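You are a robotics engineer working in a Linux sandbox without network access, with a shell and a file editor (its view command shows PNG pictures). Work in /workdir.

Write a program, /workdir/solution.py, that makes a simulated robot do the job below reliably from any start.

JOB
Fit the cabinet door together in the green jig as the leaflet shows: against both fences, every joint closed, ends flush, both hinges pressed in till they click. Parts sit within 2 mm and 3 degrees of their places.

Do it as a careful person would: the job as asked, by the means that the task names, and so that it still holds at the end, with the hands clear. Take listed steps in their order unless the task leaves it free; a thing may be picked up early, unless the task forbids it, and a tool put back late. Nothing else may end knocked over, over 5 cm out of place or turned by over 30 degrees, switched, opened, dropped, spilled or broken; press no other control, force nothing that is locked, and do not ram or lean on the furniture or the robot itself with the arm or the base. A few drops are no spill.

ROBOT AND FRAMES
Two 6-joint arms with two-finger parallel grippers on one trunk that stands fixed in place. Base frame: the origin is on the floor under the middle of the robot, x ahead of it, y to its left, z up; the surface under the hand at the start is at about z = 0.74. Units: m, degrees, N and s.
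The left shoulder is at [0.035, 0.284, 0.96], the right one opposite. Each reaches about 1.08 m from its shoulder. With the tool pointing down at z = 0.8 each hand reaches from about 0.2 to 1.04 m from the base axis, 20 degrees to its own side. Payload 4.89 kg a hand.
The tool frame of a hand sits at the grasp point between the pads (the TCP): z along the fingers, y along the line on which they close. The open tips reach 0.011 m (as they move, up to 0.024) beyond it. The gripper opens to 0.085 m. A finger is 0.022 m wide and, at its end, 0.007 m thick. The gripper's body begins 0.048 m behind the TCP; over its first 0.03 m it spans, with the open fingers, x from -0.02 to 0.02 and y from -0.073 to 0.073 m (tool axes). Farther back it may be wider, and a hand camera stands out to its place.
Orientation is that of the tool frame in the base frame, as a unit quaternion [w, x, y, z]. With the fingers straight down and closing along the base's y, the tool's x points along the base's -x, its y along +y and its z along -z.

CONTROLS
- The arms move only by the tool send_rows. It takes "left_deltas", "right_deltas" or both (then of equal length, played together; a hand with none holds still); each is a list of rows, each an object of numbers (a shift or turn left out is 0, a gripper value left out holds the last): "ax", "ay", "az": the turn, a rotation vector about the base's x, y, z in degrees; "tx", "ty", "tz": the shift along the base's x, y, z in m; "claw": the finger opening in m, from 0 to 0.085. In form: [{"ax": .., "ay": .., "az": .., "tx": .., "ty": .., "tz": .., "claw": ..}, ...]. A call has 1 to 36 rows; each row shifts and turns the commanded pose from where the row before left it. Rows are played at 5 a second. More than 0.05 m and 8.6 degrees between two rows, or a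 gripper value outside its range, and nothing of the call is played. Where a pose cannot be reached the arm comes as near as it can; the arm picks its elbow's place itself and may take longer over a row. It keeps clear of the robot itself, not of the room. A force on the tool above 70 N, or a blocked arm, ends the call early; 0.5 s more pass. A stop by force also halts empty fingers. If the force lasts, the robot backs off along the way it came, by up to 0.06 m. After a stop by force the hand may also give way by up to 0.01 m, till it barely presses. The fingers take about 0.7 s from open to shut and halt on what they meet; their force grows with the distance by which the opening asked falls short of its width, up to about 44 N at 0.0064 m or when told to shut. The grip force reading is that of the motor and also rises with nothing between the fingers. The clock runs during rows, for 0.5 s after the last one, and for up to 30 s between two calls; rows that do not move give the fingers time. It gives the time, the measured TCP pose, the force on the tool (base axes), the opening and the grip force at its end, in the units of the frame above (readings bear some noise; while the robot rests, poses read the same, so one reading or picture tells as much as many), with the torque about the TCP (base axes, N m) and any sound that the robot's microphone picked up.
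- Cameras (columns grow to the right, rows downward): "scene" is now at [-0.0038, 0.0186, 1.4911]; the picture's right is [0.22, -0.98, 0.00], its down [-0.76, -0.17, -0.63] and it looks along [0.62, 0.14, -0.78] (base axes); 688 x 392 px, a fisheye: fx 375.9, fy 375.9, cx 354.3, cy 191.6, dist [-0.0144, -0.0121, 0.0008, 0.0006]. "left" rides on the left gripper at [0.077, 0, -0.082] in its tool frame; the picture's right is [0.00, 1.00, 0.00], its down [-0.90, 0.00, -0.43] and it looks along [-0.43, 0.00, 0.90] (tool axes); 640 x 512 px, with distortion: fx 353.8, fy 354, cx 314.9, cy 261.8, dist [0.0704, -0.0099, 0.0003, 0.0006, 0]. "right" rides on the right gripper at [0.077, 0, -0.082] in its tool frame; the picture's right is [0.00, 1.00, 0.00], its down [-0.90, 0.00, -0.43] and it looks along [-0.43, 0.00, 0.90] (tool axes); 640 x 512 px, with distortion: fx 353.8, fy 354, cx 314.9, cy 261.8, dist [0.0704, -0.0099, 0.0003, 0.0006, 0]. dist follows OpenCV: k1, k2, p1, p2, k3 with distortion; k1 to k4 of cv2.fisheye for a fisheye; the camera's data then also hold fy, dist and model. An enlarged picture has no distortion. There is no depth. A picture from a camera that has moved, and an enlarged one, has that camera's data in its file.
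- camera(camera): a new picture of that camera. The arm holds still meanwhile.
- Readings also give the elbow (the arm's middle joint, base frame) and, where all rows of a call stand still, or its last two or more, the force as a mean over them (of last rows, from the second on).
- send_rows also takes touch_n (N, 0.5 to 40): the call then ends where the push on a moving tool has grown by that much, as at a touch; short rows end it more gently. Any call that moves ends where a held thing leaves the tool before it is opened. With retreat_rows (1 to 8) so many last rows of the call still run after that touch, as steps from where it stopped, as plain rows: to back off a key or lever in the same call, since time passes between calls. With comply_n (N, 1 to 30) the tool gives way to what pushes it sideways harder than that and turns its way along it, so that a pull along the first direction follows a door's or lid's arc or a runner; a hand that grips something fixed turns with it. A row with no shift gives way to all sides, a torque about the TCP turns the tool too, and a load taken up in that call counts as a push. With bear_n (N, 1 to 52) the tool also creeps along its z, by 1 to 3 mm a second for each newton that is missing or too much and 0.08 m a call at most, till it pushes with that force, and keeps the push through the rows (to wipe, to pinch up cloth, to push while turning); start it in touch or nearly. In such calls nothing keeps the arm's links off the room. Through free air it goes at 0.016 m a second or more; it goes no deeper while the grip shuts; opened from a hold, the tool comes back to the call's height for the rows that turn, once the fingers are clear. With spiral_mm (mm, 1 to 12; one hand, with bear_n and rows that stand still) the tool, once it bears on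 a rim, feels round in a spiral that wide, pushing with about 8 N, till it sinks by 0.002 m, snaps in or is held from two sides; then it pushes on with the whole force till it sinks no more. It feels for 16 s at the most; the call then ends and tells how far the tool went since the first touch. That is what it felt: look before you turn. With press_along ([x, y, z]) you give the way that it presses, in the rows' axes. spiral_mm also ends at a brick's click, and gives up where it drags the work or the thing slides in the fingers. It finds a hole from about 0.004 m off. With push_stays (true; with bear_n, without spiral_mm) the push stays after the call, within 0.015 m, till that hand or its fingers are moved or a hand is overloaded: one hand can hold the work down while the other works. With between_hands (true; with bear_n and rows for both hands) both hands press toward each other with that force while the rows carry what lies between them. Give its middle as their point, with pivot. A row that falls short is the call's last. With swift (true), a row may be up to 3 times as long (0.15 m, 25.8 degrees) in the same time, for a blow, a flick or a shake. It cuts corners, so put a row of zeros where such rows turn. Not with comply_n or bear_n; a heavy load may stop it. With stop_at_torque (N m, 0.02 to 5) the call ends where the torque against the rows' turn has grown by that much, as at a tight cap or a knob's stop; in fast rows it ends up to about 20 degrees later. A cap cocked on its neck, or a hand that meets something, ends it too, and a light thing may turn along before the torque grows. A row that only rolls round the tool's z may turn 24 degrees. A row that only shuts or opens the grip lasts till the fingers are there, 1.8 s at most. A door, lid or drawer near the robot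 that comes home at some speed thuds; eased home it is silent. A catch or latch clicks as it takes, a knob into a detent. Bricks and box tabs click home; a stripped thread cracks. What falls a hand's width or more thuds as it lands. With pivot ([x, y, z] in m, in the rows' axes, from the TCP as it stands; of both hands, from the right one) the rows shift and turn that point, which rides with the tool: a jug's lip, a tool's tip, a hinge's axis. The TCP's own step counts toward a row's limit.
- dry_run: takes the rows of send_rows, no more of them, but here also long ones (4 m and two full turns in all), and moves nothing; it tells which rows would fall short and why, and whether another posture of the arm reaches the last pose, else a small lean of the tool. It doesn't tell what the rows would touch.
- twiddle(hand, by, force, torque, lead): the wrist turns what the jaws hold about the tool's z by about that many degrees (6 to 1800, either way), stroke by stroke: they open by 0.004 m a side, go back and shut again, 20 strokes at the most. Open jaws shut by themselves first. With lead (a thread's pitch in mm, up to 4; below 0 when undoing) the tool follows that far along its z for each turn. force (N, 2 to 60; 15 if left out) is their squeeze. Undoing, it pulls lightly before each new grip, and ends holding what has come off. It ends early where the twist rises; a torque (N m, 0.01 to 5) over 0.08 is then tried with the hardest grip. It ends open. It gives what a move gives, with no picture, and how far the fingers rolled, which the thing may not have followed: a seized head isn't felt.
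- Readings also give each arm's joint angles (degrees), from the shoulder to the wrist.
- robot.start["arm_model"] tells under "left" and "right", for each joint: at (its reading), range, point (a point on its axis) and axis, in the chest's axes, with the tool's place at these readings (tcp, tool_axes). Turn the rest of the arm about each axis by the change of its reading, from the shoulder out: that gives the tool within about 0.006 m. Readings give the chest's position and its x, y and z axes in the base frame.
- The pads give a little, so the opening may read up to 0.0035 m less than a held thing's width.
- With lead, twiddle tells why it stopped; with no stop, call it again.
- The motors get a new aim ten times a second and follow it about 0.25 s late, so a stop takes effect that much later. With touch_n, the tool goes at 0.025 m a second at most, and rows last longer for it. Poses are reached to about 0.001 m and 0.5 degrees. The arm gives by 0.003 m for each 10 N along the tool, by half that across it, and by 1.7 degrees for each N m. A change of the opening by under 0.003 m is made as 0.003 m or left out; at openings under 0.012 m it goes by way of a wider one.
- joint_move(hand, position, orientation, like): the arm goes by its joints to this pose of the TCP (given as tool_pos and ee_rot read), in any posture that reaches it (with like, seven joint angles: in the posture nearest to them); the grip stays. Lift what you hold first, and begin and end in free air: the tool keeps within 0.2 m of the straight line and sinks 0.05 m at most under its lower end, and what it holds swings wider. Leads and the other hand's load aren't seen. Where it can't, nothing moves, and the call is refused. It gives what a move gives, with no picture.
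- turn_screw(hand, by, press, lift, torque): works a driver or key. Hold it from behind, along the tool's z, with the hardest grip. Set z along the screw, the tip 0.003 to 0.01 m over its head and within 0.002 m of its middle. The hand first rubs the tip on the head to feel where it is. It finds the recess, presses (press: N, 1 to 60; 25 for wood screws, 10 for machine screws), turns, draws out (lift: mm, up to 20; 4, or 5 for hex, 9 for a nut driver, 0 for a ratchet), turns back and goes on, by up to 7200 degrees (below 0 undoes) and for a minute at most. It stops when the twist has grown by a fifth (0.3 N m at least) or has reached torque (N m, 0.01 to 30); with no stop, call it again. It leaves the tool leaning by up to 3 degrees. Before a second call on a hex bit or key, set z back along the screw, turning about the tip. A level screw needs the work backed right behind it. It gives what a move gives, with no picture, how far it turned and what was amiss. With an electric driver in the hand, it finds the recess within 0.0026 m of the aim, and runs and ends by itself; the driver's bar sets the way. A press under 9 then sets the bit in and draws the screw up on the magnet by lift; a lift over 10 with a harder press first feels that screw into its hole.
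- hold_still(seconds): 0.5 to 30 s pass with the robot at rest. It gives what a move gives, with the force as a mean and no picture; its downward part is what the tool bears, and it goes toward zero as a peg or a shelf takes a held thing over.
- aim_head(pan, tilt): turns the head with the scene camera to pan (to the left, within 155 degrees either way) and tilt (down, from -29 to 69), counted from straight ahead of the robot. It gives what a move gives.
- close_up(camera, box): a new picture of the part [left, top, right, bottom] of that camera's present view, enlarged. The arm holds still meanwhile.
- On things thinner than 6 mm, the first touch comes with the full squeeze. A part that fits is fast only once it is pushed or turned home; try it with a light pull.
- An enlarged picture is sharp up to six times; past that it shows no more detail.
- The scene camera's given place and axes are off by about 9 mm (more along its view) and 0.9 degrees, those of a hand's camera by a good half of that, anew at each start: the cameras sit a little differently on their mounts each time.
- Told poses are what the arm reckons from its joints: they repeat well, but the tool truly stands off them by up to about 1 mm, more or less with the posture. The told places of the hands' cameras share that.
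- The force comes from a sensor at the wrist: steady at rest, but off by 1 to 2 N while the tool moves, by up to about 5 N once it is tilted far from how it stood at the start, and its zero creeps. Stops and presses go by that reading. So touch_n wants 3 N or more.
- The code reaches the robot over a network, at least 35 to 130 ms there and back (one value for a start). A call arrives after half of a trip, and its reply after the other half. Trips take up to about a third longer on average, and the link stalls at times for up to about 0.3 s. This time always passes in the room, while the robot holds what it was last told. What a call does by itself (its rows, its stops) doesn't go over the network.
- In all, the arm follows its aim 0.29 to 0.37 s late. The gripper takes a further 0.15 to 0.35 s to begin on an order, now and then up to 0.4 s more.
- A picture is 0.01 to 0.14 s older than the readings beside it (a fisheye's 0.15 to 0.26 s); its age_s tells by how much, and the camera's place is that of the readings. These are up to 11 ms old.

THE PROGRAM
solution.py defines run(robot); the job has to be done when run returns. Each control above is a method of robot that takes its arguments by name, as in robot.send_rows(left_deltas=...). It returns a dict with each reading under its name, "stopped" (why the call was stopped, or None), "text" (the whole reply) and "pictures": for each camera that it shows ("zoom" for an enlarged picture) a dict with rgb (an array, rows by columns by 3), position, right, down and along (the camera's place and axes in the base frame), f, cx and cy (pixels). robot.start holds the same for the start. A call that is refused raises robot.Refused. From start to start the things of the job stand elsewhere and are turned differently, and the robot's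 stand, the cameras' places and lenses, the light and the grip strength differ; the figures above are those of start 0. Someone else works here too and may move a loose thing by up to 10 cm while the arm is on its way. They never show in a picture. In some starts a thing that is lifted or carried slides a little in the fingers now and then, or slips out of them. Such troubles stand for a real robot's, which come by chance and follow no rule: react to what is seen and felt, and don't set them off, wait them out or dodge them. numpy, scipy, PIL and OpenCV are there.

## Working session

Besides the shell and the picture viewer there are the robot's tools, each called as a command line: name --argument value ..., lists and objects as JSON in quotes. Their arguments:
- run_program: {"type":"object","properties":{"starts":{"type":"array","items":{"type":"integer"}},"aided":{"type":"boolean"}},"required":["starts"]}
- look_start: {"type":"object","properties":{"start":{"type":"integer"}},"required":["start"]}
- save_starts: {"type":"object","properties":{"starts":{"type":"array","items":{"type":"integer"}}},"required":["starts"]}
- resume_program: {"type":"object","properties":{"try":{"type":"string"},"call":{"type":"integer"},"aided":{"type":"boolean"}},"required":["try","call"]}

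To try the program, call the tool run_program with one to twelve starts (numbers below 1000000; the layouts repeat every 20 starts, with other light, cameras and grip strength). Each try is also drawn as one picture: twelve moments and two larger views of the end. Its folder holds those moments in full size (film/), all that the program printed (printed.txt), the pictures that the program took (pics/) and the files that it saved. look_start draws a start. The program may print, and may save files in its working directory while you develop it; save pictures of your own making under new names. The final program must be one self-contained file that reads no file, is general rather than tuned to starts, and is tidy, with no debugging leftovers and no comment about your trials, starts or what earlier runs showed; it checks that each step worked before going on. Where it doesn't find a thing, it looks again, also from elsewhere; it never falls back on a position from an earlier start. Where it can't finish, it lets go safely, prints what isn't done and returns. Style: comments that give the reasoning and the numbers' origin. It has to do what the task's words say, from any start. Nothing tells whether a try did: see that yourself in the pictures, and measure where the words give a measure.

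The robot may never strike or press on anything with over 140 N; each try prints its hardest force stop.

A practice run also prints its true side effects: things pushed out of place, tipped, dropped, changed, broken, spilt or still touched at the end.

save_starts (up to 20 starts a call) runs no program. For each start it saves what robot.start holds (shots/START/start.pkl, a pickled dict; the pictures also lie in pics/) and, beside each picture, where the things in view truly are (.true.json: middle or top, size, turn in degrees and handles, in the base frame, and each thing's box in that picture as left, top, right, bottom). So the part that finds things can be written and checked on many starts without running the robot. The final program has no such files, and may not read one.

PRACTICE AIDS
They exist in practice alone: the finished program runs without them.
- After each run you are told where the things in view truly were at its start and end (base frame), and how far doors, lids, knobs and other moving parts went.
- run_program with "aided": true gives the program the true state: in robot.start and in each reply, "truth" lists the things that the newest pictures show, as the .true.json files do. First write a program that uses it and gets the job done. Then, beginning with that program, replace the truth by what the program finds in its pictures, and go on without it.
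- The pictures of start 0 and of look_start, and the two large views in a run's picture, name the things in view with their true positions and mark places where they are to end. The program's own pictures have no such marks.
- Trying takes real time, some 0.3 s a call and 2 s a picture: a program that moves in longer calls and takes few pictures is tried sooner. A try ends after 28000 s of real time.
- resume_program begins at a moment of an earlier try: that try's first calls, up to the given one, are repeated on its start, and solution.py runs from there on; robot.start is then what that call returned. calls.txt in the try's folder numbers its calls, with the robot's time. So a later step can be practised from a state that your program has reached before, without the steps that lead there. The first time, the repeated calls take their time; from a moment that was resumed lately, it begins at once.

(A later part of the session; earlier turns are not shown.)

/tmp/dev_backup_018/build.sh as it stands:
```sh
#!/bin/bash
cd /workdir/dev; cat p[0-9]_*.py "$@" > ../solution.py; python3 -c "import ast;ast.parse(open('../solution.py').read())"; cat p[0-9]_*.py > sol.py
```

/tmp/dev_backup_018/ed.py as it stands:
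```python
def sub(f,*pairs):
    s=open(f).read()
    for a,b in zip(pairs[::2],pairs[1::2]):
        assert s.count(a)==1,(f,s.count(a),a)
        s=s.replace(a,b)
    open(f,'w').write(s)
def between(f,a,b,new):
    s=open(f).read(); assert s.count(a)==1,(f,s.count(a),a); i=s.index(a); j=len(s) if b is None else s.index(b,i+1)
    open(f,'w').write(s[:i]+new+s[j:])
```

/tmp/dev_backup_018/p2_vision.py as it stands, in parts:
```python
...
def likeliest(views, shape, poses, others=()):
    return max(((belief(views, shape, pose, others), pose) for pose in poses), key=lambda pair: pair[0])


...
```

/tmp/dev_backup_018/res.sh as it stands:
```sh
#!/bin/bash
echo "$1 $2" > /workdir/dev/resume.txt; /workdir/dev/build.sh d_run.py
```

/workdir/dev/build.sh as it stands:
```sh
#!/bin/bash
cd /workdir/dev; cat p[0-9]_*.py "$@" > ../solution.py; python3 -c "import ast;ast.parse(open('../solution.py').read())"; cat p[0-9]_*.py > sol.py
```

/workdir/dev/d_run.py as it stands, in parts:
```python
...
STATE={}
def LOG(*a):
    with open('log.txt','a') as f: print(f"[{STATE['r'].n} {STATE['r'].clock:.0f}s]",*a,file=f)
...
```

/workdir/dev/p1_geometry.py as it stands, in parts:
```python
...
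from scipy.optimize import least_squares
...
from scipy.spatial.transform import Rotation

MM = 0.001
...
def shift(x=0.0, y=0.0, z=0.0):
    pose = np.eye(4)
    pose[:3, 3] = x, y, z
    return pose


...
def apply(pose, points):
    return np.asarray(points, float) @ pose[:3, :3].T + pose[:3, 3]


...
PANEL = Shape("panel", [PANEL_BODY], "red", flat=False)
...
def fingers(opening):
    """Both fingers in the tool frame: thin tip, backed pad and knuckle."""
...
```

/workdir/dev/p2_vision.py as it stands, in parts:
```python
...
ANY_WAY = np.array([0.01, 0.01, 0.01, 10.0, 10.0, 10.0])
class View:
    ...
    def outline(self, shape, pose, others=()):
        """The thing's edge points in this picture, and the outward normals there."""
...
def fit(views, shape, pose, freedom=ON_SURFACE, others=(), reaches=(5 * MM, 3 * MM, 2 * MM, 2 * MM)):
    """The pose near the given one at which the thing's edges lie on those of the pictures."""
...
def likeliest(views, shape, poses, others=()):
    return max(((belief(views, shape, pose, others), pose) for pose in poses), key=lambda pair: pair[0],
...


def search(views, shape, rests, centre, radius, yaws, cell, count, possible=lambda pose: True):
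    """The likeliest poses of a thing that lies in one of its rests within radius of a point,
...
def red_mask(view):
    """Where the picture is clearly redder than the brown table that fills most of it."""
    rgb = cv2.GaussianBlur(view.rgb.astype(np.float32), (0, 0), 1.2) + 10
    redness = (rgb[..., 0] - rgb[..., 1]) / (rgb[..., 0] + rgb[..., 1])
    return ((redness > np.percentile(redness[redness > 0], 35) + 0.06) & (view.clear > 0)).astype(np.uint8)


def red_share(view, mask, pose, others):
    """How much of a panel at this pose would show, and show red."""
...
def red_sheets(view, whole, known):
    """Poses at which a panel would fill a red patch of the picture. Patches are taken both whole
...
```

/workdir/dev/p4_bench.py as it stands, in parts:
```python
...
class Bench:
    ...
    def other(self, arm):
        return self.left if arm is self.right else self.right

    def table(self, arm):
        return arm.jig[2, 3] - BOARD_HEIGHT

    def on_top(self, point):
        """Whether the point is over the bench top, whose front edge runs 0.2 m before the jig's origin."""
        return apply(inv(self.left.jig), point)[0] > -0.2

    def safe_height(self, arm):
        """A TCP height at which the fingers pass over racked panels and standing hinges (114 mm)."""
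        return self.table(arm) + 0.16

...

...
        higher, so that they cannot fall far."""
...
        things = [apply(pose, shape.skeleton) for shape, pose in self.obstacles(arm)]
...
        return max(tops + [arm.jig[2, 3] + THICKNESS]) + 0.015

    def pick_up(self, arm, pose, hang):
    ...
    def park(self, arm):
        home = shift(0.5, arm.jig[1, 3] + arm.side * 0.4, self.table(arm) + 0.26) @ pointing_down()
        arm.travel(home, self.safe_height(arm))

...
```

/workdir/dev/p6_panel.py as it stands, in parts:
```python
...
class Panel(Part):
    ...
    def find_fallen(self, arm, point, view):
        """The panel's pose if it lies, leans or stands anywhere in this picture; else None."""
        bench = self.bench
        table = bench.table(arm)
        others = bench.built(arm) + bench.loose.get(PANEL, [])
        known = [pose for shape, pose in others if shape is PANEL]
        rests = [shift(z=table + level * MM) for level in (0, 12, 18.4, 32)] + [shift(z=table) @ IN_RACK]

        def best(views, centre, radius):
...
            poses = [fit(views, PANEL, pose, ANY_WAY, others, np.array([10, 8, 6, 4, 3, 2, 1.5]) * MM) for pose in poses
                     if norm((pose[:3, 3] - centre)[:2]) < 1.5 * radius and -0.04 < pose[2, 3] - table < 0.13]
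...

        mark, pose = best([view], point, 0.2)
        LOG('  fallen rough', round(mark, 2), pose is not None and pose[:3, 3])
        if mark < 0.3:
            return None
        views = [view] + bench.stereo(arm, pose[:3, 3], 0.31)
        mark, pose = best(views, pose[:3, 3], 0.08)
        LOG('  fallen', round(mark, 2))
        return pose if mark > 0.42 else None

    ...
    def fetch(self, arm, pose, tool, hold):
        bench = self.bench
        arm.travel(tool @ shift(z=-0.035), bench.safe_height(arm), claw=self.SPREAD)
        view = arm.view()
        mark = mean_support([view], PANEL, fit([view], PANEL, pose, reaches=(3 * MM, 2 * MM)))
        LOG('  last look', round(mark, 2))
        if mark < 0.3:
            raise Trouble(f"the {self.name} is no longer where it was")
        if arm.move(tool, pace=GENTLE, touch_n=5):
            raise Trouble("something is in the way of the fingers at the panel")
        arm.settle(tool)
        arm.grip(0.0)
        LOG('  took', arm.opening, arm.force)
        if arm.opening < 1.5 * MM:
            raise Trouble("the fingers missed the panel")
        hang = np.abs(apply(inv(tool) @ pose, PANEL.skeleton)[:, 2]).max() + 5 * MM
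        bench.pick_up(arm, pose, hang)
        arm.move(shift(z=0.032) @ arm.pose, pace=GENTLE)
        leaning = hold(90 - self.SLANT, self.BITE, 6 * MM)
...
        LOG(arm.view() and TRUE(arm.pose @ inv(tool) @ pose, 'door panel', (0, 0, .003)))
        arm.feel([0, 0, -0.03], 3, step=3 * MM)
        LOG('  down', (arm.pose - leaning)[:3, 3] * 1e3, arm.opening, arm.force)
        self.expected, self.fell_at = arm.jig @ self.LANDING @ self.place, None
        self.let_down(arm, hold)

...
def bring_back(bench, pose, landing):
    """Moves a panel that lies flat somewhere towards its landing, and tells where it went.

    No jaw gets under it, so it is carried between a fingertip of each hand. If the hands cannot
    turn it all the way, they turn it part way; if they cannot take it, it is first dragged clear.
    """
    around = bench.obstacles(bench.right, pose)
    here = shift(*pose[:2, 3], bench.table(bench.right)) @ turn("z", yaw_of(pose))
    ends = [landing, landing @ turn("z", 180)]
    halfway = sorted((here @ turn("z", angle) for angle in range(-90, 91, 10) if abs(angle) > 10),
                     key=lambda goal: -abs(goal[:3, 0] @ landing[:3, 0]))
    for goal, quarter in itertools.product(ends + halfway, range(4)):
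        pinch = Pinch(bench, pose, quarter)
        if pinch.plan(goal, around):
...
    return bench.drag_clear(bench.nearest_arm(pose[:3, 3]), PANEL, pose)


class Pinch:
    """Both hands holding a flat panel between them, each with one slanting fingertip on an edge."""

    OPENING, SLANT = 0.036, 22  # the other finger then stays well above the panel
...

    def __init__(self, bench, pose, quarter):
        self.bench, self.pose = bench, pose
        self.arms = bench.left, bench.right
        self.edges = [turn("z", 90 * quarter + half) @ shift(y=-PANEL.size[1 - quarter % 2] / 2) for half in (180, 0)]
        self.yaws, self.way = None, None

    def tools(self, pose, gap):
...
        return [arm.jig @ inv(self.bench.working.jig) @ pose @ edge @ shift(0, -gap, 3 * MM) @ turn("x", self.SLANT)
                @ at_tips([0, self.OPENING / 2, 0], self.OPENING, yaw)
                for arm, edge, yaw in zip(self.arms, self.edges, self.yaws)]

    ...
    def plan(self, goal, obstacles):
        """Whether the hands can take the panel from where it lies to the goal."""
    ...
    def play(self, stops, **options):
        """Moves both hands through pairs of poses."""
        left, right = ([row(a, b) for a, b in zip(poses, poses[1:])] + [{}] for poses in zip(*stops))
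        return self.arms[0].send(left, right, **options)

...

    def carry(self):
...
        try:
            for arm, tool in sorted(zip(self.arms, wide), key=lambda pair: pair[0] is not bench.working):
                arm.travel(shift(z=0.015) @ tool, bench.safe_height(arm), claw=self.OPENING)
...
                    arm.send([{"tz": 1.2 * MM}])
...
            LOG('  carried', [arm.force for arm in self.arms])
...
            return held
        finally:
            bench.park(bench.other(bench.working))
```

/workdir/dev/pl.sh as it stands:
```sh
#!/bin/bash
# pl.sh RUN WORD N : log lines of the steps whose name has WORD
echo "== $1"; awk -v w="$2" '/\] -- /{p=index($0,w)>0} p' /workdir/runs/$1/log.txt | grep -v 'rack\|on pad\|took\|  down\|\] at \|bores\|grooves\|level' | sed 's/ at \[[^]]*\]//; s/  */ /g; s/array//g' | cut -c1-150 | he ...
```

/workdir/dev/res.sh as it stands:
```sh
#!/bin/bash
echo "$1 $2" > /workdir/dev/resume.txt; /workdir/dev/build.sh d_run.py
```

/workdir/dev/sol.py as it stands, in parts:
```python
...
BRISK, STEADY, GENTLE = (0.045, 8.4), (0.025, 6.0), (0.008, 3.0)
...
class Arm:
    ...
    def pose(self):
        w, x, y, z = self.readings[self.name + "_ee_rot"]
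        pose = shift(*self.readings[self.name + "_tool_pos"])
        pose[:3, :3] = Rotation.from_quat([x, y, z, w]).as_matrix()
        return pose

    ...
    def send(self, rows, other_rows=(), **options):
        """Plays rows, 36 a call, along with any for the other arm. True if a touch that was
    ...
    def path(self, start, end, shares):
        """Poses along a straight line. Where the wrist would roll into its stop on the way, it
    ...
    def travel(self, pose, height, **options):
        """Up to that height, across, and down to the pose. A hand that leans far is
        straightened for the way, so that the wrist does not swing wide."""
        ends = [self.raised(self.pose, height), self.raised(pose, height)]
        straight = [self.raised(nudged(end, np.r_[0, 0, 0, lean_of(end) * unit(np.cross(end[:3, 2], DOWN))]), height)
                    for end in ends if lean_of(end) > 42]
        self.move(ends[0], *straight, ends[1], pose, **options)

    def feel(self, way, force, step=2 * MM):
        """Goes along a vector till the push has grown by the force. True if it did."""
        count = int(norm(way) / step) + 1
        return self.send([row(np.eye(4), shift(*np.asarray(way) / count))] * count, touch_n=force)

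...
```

View /tmp/a.png

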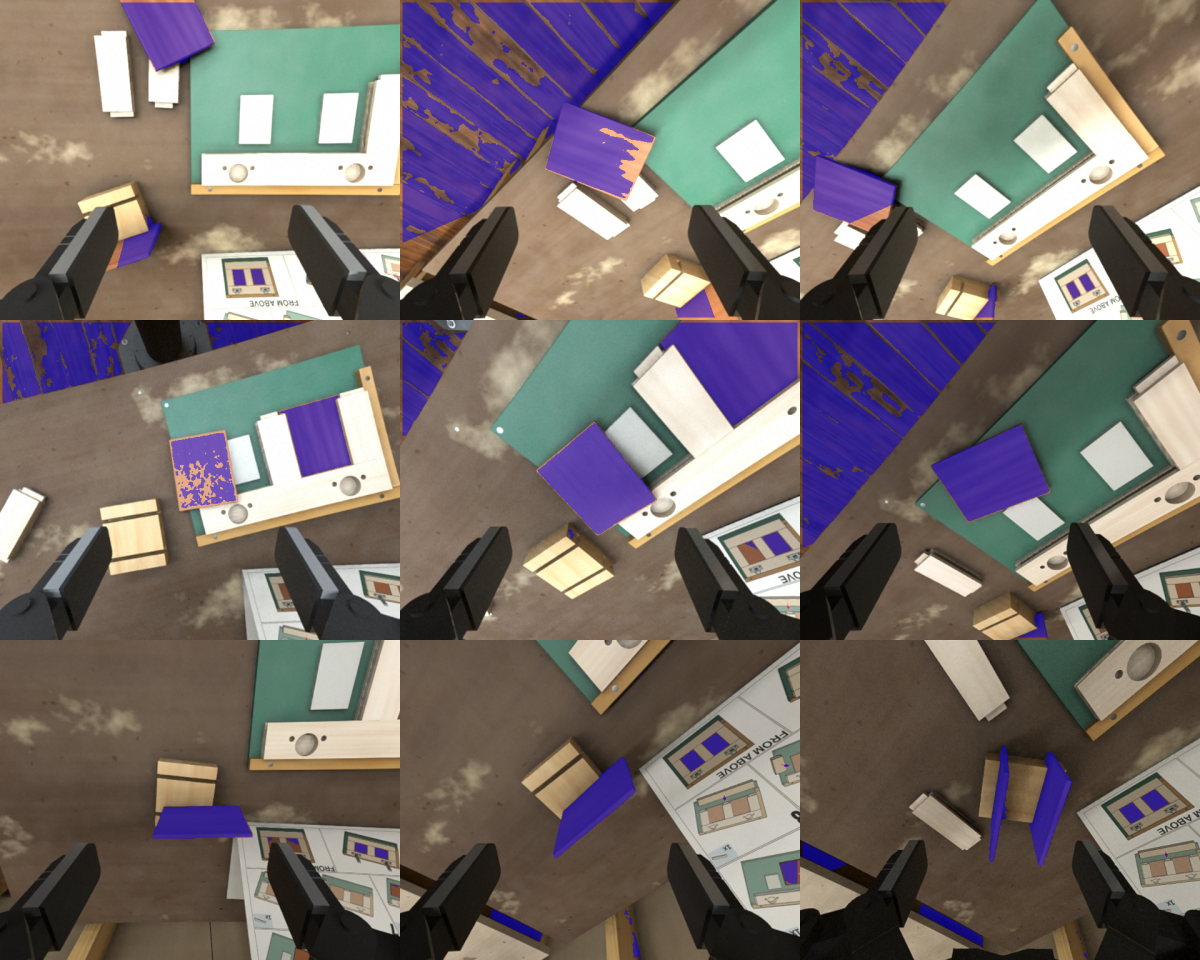

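```bash
cd /workdir/dev; cat > q.py <<'E'
from ed import *
sub('p2_vision.py','35) + 0.08)','35) + 0.06)')
between('p6_panel.py','''        def best(views, centre, radius):''','''        mark, pose = best([view], point, 0.2)''','''        def best(views, centre, radius):
            masks = [red_mask(view) for view in views]
            poses = search(views, PANEL, rests, centre, radius, range(0, 180, 5), 4 * MM, 8)
            poses += [pose for view, mask in zip(views, masks) for pose in red_sheets(view, mask, known)]
            poses = [fit(views, PANEL, pose, ANY_WAY, others, np.array([10, 8, 6, 4, 3, 2, 1.5]) * MM) for pose in poses
                     if norm((pose[:3, 3] - centre)[:2]) < 1.5 * radius and -0.04 < pose[2, 3] - table < 0.13]
            # Corners of the frame have a panel's edges but not its colour; the floor has its colour.
            return likeliest(views, PANEL, [pose for pose in poses if bench.on_top(pose[:3, 3]) and 0.4 < np.mean(
                [red_share(view, mask, pose, others) for view, mask in zip(views, masks)])], others)

''')
sub('p2_vision.py','''for pose in poses), key=lambda pair: pair[0])''','''for pose in poses), key=lambda pair: pair[0],
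               default=(0.0, None))''')
sub('p6_panel.py',"round(mark, 2), pose[:3, 3])","round(mark, 2), pose is not None and pose[:3, 3])",
'''        arm.travel(shift(z=0.02) @ leaning, bench.clear_level(arm, [pose, leaning], 0.08) + hang, pace=STEADY)
''','''        way = [stop @ inv(tool) @ pose for stop in arm.path(arm.pose, leaning, np.linspace(0, 1, 8))]
        level = bench.clear_level(arm, way, 0.01, PANEL.points[::8])
        LOG('  carry', level - bench.table(arm))
        arm.travel(shift(z=0.02) @ leaning, level + hang, pace=STEADY)
''','''        if pinch.plan(goal, around):
            pinch.carry()
            return goal
''','''        if pinch.plan(goal, around):
            return goal if pinch.carry() else pose
''','''    GAP, SQUEEZE = 5 * MM, 4 * MM  # each side; the arms' give turns the squeeze into some 10 N
''','''    GAP = 5 * MM
''','''        """Each hand's pose, as its own arm reckons it. The tips meet the edges 3.7 mm up, which
        keeps their backs off the ground."""''','''        """Each hand's pose, as its own arm reckons it. The tips meet the edges 3 mm up, which
        just keeps their backs off the ground."""''','3.7 * MM','3 * MM')
between('p6_panel.py','''    def carry(self):
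        bench = self.bench
        wide''',None,'''    def pressure(self):
        return norm(self.arms[0].force - self.arms[1].force) / 2

    def carry(self):
        """Takes the panel along the planned way. True if it stayed between the fingers."""
        bench, end = self.bench, self.way[-1]
        wide = self.tools(self.pose, self.GAP)
        try:
            for arm, tool in sorted(zip(self.arms, wide), key=lambda pair: pair[0] is not bench.working):
                arm.travel(shift(z=0.015) @ tool, bench.safe_height(arm), claw=self.OPENING)
                # Where an edge hangs free the tip goes below it, so that the slanting pad cradles it.
                if arm.feel([0, 0, -0.023], 3):
                    arm.send([{"tz": 1.2 * MM}])
                LOG('  pinch down', (arm.pose - tool)[:3, 3] * 1e3)
            gap = self.GAP
            while self.pressure() < 7 and gap > -0.01:
                self.play([self.tools(self.pose, gap), self.tools(self.pose, gap - 2 * MM)])
                gap -= 2 * MM
            LOG('  squeezed', gap, [arm.force for arm in self.arms])
            self.play([self.tools(pose, gap) for pose in self.way])
            LOG('  carried', [arm.force for arm in self.arms])
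            held = self.pressure() > 3
            self.play([self.tools(shift(z=-depth) @ end, gap) for depth in np.linspace(0, self.drop, 12)], touch_n=5)
            self.play([self.tools(shift(z=lift) @ end, gap + spread)
                       for lift, spread in ((0, 0), (0, 7 * MM), (0, 7 * MM), (0.03, 7 * MM), (0.06, 0.025))])
            return held
        finally:
            bench.park(bench.other(bench.working))


''')
sub('p4_bench.py','''    def clear_level(self, arm, way, radius):
        """The height at which a load of that radius passes over all that is known to lie along
        the way (a list of poses). Loads go no higher, so that they cannot fall far."""
        track = np.vstack([np.linspace(a[:2, 3], b[:2, 3], 15) for a, b in zip(way, way[1:])])
''','''    def clear_level(self, arm, way, radius, outline=((0, 0, 0),)):
        """The height at which a load passes over all that is known to lie along the way (a list
        of its poses). It reaches by the radius beyond the points of its outline. Loads go no
        higher, so that they cannot fall far."""
        stops = [apply(pose, outline)[:, :2] for pose in way]
        track = KDTree(np.linspace(stops[:-1], stops[1:], 15).reshape(-1, 2))
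''','''        tops = [points[:, 2].max() for points in things
                if norm(points[:, None, :2] - track, axis=2).min() < radius + 0.015]
''','''        tops = [points[:, 2].max() for points in things if track.query(points[:, :2])[0].min() < radius + 0.015]
''')
sub('p1_geometry.py','from scipy.spatial.transform','from scipy.spatial import KDTree\nfrom scipy.spatial.transform')
E
python3 q.py; rm hook.py; cat > hook.py <<'E'
del STATE['steps'][1:]
E
./res.sh 028_start6 130
```

```text
(no output)
```

resume_program --try "028_start6" --call 130 --aided true

```text
start 6: the program ran to its end; ended at 305 s after 45 calls; force stops 0; side effects: none; picture: runs/029_start6/film.png
truly, at the start (base frame, m): bored stile middle [0.757, 0.242, 0.749], turned -3.0 degrees; plain stile middle [0.821, 0.339, 0.749], turned 2.0 degrees; end rail middle [0.651, -0.313, 0.749], turned -89.0 degrees; middle rail middle [0.635, -0.229, 0.749], turned -93.0 degrees; end rail middle [0.593, -0.453, 0.749], turned 25.0 degrees; door panel middle [0.878, -0.332, 0.801], turned -90.0 degrees; door panel middle [0.945, -0.31, 0.801], turned -90.0 degrees; press-in hinge middle [0.721, 0.506, 0.749], turned -84.0 degrees; press-in hinge middle [0.805, 0.56, 0.749], turned -133.0 degrees
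truly, at the end (base frame, m):
```

```bash
cd /workdir/dev; ./pl.sh $(ls ../runs | tail -1) panel 40; ./res.sh 028_start4 210
```

```text
== 029_start6
[130 215s] -- first panel
[133 219s] fallen rough 0.67 [ 0.57 -0.21 0.74]
[137 225s] fallen 0.63
[137 225s] first panel right miss [-155.28 -291.78 -0.42] 26.4 yaw 27.6 tilt 16.2 err [-0.8 -1.95 0.63] true yaw 115.0 tilt 164
[137 225s] pinch [0.71 0.04 0.76] 0 (180, 0) 0.786
[139 234s] pinch down [ 0.03 0.29 -8.4 ]
[142 242s] pinch down [-0.21 -0.01 -6.19]
[148 248s] squeezed -0.007 [([-6. , 8.7, -3. ]), ([ 4. , -10. , 2.5])]
[150 258s] carried [([-0.3, 8.3, -0.5]), ([-0.1, -9.2, 0.7])]
[153 266s] -- first panel
[156 270s] fallen rough 0.93 [0.71 0.04 0.76]
[160 275s] fallen 0.93
[160 275s] first panel right miss [-11.5 -31.07 0.07] -0.0 yaw -0.0 tilt 6.9 err [-1.2 -1.66 0.21] true yaw 90.0 tilt 173
[166 288s] dragged [-0.51 -0.23 0.36] [-1. -2.5 3.7]
[167 289s] -- first panel
[170 293s] first panel right miss [ 0.1 -0.38 -0. ] 0.01 yaw 0.0 tilt 0.0 err [10.42 29.39 0.17] true yaw 90.0 tilt 173
[170 293s] DONE
[174 302s] -- first panel
```

resume_program --try "028_start4" --call 210 --aided true

```text
start 4: the program ran to its end; ended at 461 s after 46 calls; force stops 0; side effects: none; picture: runs/030_start4/film.png
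truly, at the start (base frame, m): bored stile middle [0.645, 0.389, 0.749], turned -4.0 degrees; plain stile middle [0.67, 0.5, 0.749], turned 1.0 degrees; end rail middle [0.556, -0.141, 0.749], turned -128.0 degrees; middle rail middle [0.514, -0.346, 0.749], turned -1.0 degrees; end rail middle [0.632, -0.353, 0.749], turned -133.0 degrees; door panel middle [0.674, -0.139, 0.801], turned 0.0 degrees; door panel middle [0.744, -0.146, 0.801], turned 0.0 degrees; press-in hinge middle [0.501, 0.637, 0.759], turned -33.0 degrees; press-in hinge middle [0.677, 0.643, 0.749], turned -5.0 degrees; panel holder middle [0.709, -0.142, 0.757], turned -95.0 degrees; hinge holder middle [0.559, 0.62, 0.751], turned 11.0 degrees
truly, at the end (base frame, m):
```

```bash
cd /workdir/dev; ./pl.sh $(ls ../runs | tail -1) panel 40
```

```text
== 030_start4
[210 373s] -- second panel
[213 377s] fallen rough 0.81 [0.62 0.01 0.77]
[217 383s] fallen 0.81
[217 383s] second panel right miss [ 0.55 -71.94 5.07] -5.44 yaw -5.6 tilt 8.2
[217 383s] pinch [0.61 0.05 0.76] 0 (180, 0) 0.789
[219 391s] pinch down [ 0.38 -0.01 -7.33]
[222 399s] pinch down [-0.13 1.12 -5.43]
[228 406s] squeezed -0.007 [([ 1.5, 11.4, 1.9]), ([ -2. , -10.2, -1.6])]
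[229 409s] carried [([0.1, 9.9, 1.8]), ([ -0.9, -10.2, -1.5])]
[232 417s] -- second panel
[235 422s] fallen rough 0.93 [0.61 0.05 0.77]
[239 427s] fallen 0.92
[239 427s] second panel right miss [-12.42 -30.74 0.5 ] -0.06 yaw -0.1 tilt 7.3
[247 443s] dragged [-0.26 0.85 0.16] [-1.7 -0.2 3.7]
[248 444s] -- second panel
[251 449s] second panel right miss [-0.14 -0.12 0. ] -0.15 yaw -0.1 tilt 0.0
[251 449s] DONE
[255 457s] -- second panel
```

```bash
cd /workdir/dev; rm -f only.txt; (echo "SEED,KINDS,PROB=1,Part,.6"; cat hook_drop.txt) > hook.py; ./build.sh d_run.py; cp -r /workdir/dev /tmp/dev_backup_030
```

```text
(no output)
```

run_program --starts '[0,9,3,16]' --aided true

```text
start 0: the program ran to its end; ended at 1068 s after 627 calls; force stops 0; side effects: none; picture: runs/031_start0/film.png
truly, at the start (base frame, m): bored stile middle [0.751, 0.284, 0.749], turned 4.0 degrees; plain stile middle [0.742, 0.381, 0.749], turned 0.0 degrees; end rail middle [0.7, -0.216, 0.749], turned -108.0 degrees; middle rail middle [0.964, -0.128, 0.749], turned 166.0 degrees; end rail middle [0.671, -0.361, 0.749], turned 69.0 degrees; door panel middle [0.825, -0.28, 0.801], turned 0.0 degrees; door panel middle [0.895, -0.28, 0.801], turned 0.0 degrees; press-in hinge middle [0.733, 0.586, 0.749], turned 179.0 degrees; press-in hinge middle [0.813, 0.574, 0.749], turned -118.0 degrees; panel holder middle [0.86, -0.28, 0.757], turned -90.0 degrees
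truly, at the end (base frame, m): bored stile middle [0.862, 0.05, 0.761], turned -90.0 degrees; plain stile middle [0.688, 0.05, 0.761], turned -90.0 degrees; end rail middle [0.775, 0.19, 0.761], turned -90.0 degrees; middle rail middle [0.775, 0.05, 0.761], turned -90.0 degrees; end rail middle [0.775, -0.091, 0.761], turned 90.0 degrees; door panel middle [0.774, 0.119, 0.761], turned -90.0 degrees; door panel middle [0.775, -0.02, 0.761], turned -90.0 degrees; press-in hinge middle [0.869, 0.15, 0.802], turned -90.0 degrees; press-in hinge middle [0.869, -0.05, 0.802], turned -90.0 degrees; hinge holder middle [0.79, 0.491, 0.751], turned 2.0 degrees; panel holder middle [0.86, -0.28, 0.757], turned -90.0 degrees
first end rail: a part slipped out of the fingers
first end rail: something is in the way of the fingers at the first end rail
second panel: a part slipped out of the fingers
second end rail: a part slipped out of the fingers
plain stile: a part slipped out of the fingers
second hinge: a part slipped out of the fingers

start 9: the program ran to its end; ended at 1103 s after 590 calls; force stops 0; side effects: none; picture: runs/031_start9/film.png
truly, at the start (base frame, m): bored stile middle [0.837, 0.333, 0.749], turned 1.0 degrees; plain stile middle [0.872, 0.442, 0.749], turned 1.0 degrees; end rail middle [0.799, -0.219, 0.749], turned -21.0 degrees; middle rail middle [0.641, -0.121, 0.749], turned 4.0 degrees; end rail middle [0.71, -0.384, 0.749], turned -17.0 degrees; door panel middle [0.939, -0.245, 0.801], turned 0.0 degrees; door panel middle [1.009, -0.239, 0.801], turned 0.0 degrees; press-in hinge middle [0.705, 0.511, 0.749], turned 23.0 degrees; press-in hinge middle [0.842, 0.612, 0.749], turned 62.0 degrees; panel holder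 middle [0.974, -0.242, 0.757], turned -85.0 degrees; hinge holder middle [0.82, 0.53, 0.751], turned 0.0 degrees
truly, at the end (base frame, m): bored stile middle [0.912, 0.1, 0.761], turned -90.0 degrees; plain stile middle [0.738, 0.1, 0.761], turned -90.0 degrees; end rail middle [0.825, 0.24, 0.761], turned -90.0 degrees; middle rail middle [0.825, 0.1, 0.761], turned 90.0 degrees; end rail middle [0.825, -0.04, 0.761], turned 90.0 degrees; door panel middle [0.827, 0.17, 0.761], turned 90.0 degrees; door panel middle [0.825, 0.03, 0.761], turned -90.0 degrees; press-in hinge middle [0.941, 0.394, 0.76], turned 59.0 degrees; press-in hinge middle [0.919, 0.0, 0.802], turned -90.0 degrees; hinge holder middle [0.82, 0.53, 0.751], turned 0.0 degrees
bored stile: the bored stile is no longer where it was
first end rail: a part slipped out of the fingers
first panel: a part slipped out of the fingers
middle rail: a part slipped out of the fingers
second panel: a part slipped out of the fingers
second end rail: a part slipped out of the fingers
plain stile: a part slipped out of the fingers
first hinge: a part slipped out of the fingers
first hinge: no viewpoint within reach
second hinge: a part slipped out of the fingers
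second hinge: the second hinge lies where the left hand cannot take it
second hinge: no viewpoint within reach
second hinge: no viewpoint within reach
second hinge: no viewpoint within reach
second hinge: no viewpoint within reach
second hinge: no viewpoint within reach
second hinge: no viewpoint within reach
second hinge: no viewpoint within reach
second hinge: no viewpoint within reach
second hinge: no viewpoint within reach
second hinge: no viewpoint within reach
second hinge: no viewpoint within reach
second hinge: no viewpoint within reach
second hinge: no viewpoint within reach
second hinge: no viewpoint within reach
second hinge: no viewpoint within reach
second hinge: no viewpoint within reach
second hinge: no viewpoint within reach
second hinge: no viewpoint within reach
the second hinge could not be fitted

start 3: the program ran to its end; ended at 1002 s after 576 calls; force stops 0; side effects: none; picture: runs/031_start3/film.png
truly, at the start (base frame, m): bored stile middle [0.819, 0.256, 0.749], turned -177.0 degrees; plain stile middle [0.64, 0.349, 0.749], turned -1.0 degrees; end rail middle [0.505, -0.515, 0.749], turned 76.0 degrees; middle rail middle [0.509, -0.24, 0.749], turned -98.0 degrees; end rail middle [0.59, -0.363, 0.749], turned 160.0 degrees; door panel middle [0.738, -0.306, 0.801], turned -90.0 degrees; door panel middle [0.801, -0.336, 0.801], turned -90.0 degrees; press-in hinge middle [0.575, 0.514, 0.749], turned -25.0 degrees; press-in hinge middle [0.687, 0.533, 0.749], turned -155.0 degrees; panel holder middle [0.769, -0.321, 0.757], turned -115.0 degrees; hinge holder middle [0.62, 0.43, 0.751], turned 0.0 degrees
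truly, at the end (base frame, m): bored stile middle [0.712, 0.0, 0.761], turned -90.0 degrees; plain stile middle [0.538, 0.0, 0.761], turned -90.0 degrees; end rail middle [0.625, 0.14, 0.761], turned -90.0 degrees; middle rail middle [0.625, 0.0, 0.761], turned -90.0 degrees; end rail middle [0.625, -0.14, 0.761], turned 90.0 degrees; door panel middle [0.625, 0.069, 0.761], turned -90.0 degrees; door panel middle [0.625, -0.071, 0.761], turned -90.0 degrees; press-in hinge middle [0.719, -0.1, 0.802], turned -90.0 degrees; press-in hinge middle [0.719, 0.1, 0.802], turned -90.0 degrees; hinge holder middle [0.621, 0.427, 0.751], turned 1.0 degrees; panel holder middle [0.769, -0.321, 0.757], turned -115.0 degrees
bored stile: a part slipped out of the fingers
middle rail: a part slipped out of the fingers
plain stile: a part slipped out of the fingers
first hinge: a part slipped out of the fingers
second hinge: a part slipped out of the fingers

start 16: the program ran to its end; ended at 1029 s after 552 calls; force stops 0; side effects: none; picture: runs/031_start16/film.png
truly, at the start (base frame, m): bored stile middle [0.753, 0.311, 0.749], turned -9.0 degrees; plain stile middle [0.701, 0.415, 0.749], turned 1.0 degrees; end rail middle [0.603, -0.213, 0.749], turned -112.0 degrees; middle rail middle [0.867, -0.406, 0.749], turned 109.0 degrees; end rail middle [0.619, -0.412, 0.749], turned -117.0 degrees; door panel middle [0.768, -0.228, 0.801], turned 0.0 degrees; door panel middle [0.833, -0.254, 0.801], turned 0.0 degrees; press-in hinge middle [0.823, 0.589, 0.749], turned -110.0 degrees; press-in hinge middle [0.953, 0.497, 0.749], turned 9.0 degrees; hinge holder middle [0.817, 0.508, 0.751], turned 3.0 degrees; panel holder middle [0.801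, -0.241, 0.757], turned -112.0 degrees; leaflet middle [1.048, 0.114, 0.873], turned -91.0 degrees
truly, at the end (base frame, m): bored stile middle [0.812, 0.05, 0.761], turned -90.0 degrees; plain stile middle [0.638, 0.05, 0.761], turned -90.0 degrees; end rail middle [0.725, 0.19, 0.761], turned -90.0 degrees; middle rail middle [0.725, 0.05, 0.761], turned -90.0 degrees; end rail middle [0.725, -0.091, 0.761], turned 90.0 degrees; door panel middle [0.725, 0.121, 0.761], turned -90.0 degrees; door panel middle [0.726, -0.018, 0.761], turned -90.0 degrees; press-in hinge middle [0.819, -0.05, 0.802], turned -90.0 degrees; press-in hinge middle [0.819, 0.15, 0.802], turned -90.0 degrees; panel holder middle [0.801, -0.241, 0.757], turned -112.0 degrees; hinge holder middle [0.817, 0.508, 0.751], turned 3.0 degrees
first end rail: the first end rail is no longer where it was
first end rail: a part slipped out of the fingers
first panel: a part slipped out of the fingers
middle rail: a part slipped out of the fingers
second panel: a part slipped out of the fingers
first hinge: a part slipped out of the fingers
second hinge: a part slipped out of the fingers
```

```bash
cd /workdir/dev; ls; wc -l p[0-9]_*.py; cat build.sh; cat hook.py; ./pl.sh 031_start9 hinge 80
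```

```text
build.sh
c1.py
cal0.pkl
cal14.pkl
cam.py
d_collect.py
d_fine.py
d_run.py
ds.py
e1.py
e2.py
e3.py
ed.py
g1.py
h1.py
h2.py
h3.py
hinge_pairs.pkl
hook.py
hook_cal.txt
hook_drop.txt
hook_probe.txt
href0.pkl
href1.pkl
log.sh
logs.sh
ls.py
lv.py
mont.py
p1_geometry.py
p2_vision.py
p3_arm.py
p4_bench.py
p5_wood.py
p6_panel.py
p7_hinge.py
p8_job.py
pl.sh
q.py
res.sh
resume.txt
score.py
sol.py
t1.py
t2.py
t3.py
t4.py
t5.py
t6.py
t7.py
t8.py
t9.py
xlib.py
   254 p1_geometry.py
   384 p2_vision.py
   253 p3_arm.py
   270 p4_bench.py
   279 p5_wood.py
   327 p6_panel.py
   264 p7_hinge.py
    65 p8_job.py
  2096 total
#!/bin/bash
cd /workdir/dev; cat p[0-9]_*.py "$@" > ../solution.py; python3 -c "import ast;ast.parse(open('../solution.py').read())"; cat p[0-9]_*.py > sol.py
SEED,KINDS,PROB=1,Part,.6
rng=np.random.default_rng(int(STATE['r'].start['left_tool_pos'][0]*1e4)+SEED)
_send=Arm.send; dropped={}
def send(self,rows,other_rows=(),**o):
    part=STATE['steps'][0] if STATE['steps'] else None
    if self.loaded and isinstance(part,KINDS) and dropped.get(part.name,0)<1 and not o and sum(abs(r.get('ty',0)) for r in rows)>.08 and rng.random()<PROB:
        dropped[part.name]=1; k=int(len(rows)*rng.uniform(.15,.95))
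        try: _send(self,rows[:k]); _send(self,[{'claw':min(self.opening+.012,.085)},{},{}])
        except Dropped: pass
        self.loaded=False; LOG('INJECTED',k,len(rows),apply(inv(self.jig),self.pose[:3,3])); raise Dropped(self.pose)
    return _send(self,rows,other_rows,**o)
Arm.send=send
== 031_start9
[455 795s] -- first hinge
[457 799s] holder 0.96 glints [0.71 0.5 0.75 0.82 0.62 0.75 1.07 0.41 0.75]
[461 804s] inspect [0.77 0.48 0.55 0.4 0.41] [109, 94, 111, 109, 109] 0.24
[465 812s] inspect [0.75 0.49 0.43 0.38 0.37] [111, 95, 109, 91, 0] 0.22
[465 812s] first hinge yaw 23.0 tilt 108.8 err [-0.13 0.19 2.3 ] true yaw 23.0 tilt 110
[465 812s] plan 0 54 55 45
[467 822s] last look 0.6
[476 842s] -- first hinge
[481 850s] inspect [0.75 0.34 0.34 0.32 0.31] [0, 1, 0, 1, 3] 0.15
[481 850s] first hinge yaw 44.7 tilt 0.4 err [0.76 0.68 0.19] true yaw 45.0 tilt 0
[483 857s] last look 0.68
[488 868s] INJECTED 13 21 [0.06 0.04 0.12]
[488 868s] TROUBLE a part slipped out of the fingers
[488 868s] -- first hinge
[493 875s] holder 0.65 glints [ 1.1 0.07 0.75 1.1 0.21 0.75 0.91 0.18 0.75 0.94 -0.01 0.75 0.7 -0.08 0.75]
[493 875s] TROUBLE no viewpoint within reach
[493 875s] -- first hinge
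[495 878s] holder 0.95 glints [0.82 0.62 0.75 1.07 0.41 0.75]
[499 883s] inspect [0.73 0.46 0.39 0.37 0.4 ] [110, 94, 90, 109, 89] 0.22
[503 896s] inspect [0.42 0.4 0.38 0.36 0.38] [88, 90, 107, 108, 106] 0.2
[503 896s] first hinge yaw 61.5 tilt 110.2 err [0.09 0.61 1.29] true yaw 62.0 tilt 110
[503 896s] plan 110 0 0 -90
[505 907s] last look 0.65
[514 927s] -- first hinge
[519 934s] inspect [0.63 0.49 0.39 0.36 0.38] [110, 110, 110, 110, 107] 0.22
[519 934s] first hinge yaw -90.2 tilt 109.8 err [0.84 0.66 1.03] true yaw -90.0 tilt 110
[519 934s] plan 0 50 60 -30
[521 939s] last look 0.72
[528 958s] -- first hinge
[533 966s] inspect [0.66 0.39 0.32 0.32 0.29] [2, 1, 2, 1, 1] 0.18
[533 966s] first hinge yaw -29.8 tilt 1.7 err [0.59 1.68 0.75] true yaw -29.0 tilt 0
[535 970s] last look 0.55
[540 980s] in hand [ 0.33 0.92 -0.8 0.55 -1.33 0.15] 0.65 bore [0.71 0.55] 0.9
[544 986s] sank 2.7 rim 3.7 [ 0.43 0.09 -6.36 -0.22 -0.07 0.11]
[551 996s] KEY heard snap
[551 996s] pressed [-0.12 -0.16 -0.07] [-4.5 2.3 27.8] snap
[552 998s] STOPPED stopped in row 4 (left hand): the held thing left the tool; the commanded pose is now the measured one
[553 999s] -- second hinge
[556 1006s] holder 0.95 glints [1.07 0.4 0.75]
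[560 1014s] inspect [0.43 0.42 0.42 0.41 0.4 ] [109, 90, 89, 107, 107] 0.19
[562 1020s] holder 0.91 glints [0.9 0.18 0.75 0.92 0.25 0.75 0.74 0.27 0.75]
[566 1026s] inspect [0.73 0.38 0.39 0.37 0.39] [91, 90, 109, 90, 87] 0.22
[566 1026s] second hinge yaw -1.2 tilt 90.8 err [ 0.98 1.88 -0.73] true yaw -2.0 tilt 90
[566 1026s] plan 0 41 50 -15
[568 1038s] last look 0.71
[573 1047s] KEY heard thud
[573 1047s] INJECTED 6 23 [0.07 0.15 0.18]
[573 1047s] TROUBLE a part slipped out of the fingers
[573 1047s] -- second hinge
[576 1053s] holder 0.65 glints [1.11 0.21 0.75 1.11 0.35 0.75 1.09 0.09 0.75 0.94 0.2 0.75 0.97 0.37 0.75 0.75 0.28 0.75]
[580 1064s] inspect [0.5 0.44 0.46 0.44 0.4 ] [1, 107, 2, 1, 90] 0.26
[584 1082s] inspect [0.4 0.4 0.39 0.37 0.37] [106, 0, 1, 1, 110] 0.23
[588 1093s] inspect [0.54 0.52 0.5 0.49 0.49] [108, 107, 93, 108, 106] 0.21
[588 1093s] second hinge yaw -82.8 tilt 108.0 err [208.16 84.85 -41.24] true yaw -90.0 tilt 0
[588 1093s] TROUBLE the second hinge lies where the left hand cannot take it
[588 1093s] -- second hinge
[589 1101s] TROUBLE no viewpoint within reach
[589 1101s] -- second hinge
[589 1101s] TROUBLE no viewpoint within reach
[589 1101s] -- second hinge
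[589 1101s] TROUBLE no viewpoint within reach
[589 1101s] -- second hinge
[589 1101s] TROUBLE no viewpoint within reach
[589 1101s] -- second hinge
[589 1101s] TROUBLE no viewpoint within reach
[589 1101s] -- second hinge
[589 1101s] TROUBLE no viewpoint within reach
[589 1101s] -- second hinge
[589 1101s] TROUBLE no viewpoint within reach
[589 1101s] -- second hinge
[589 1101s] TROUBLE no viewpoint within reach
[589 1101s] -- second hinge
[589 1101s] TROUBLE no viewpoint within reach
[589 1101s] -- second hinge
[589 1101s] TROUBLE no viewpoint within reach
[589 1101s] -- second hinge
[589 1101s] TROUBLE no viewpoint within reach
[589 1101s] -- second hinge
[589 1101s] TROUBLE no viewpoint within reach
[589 1101s] -- second hinge
```

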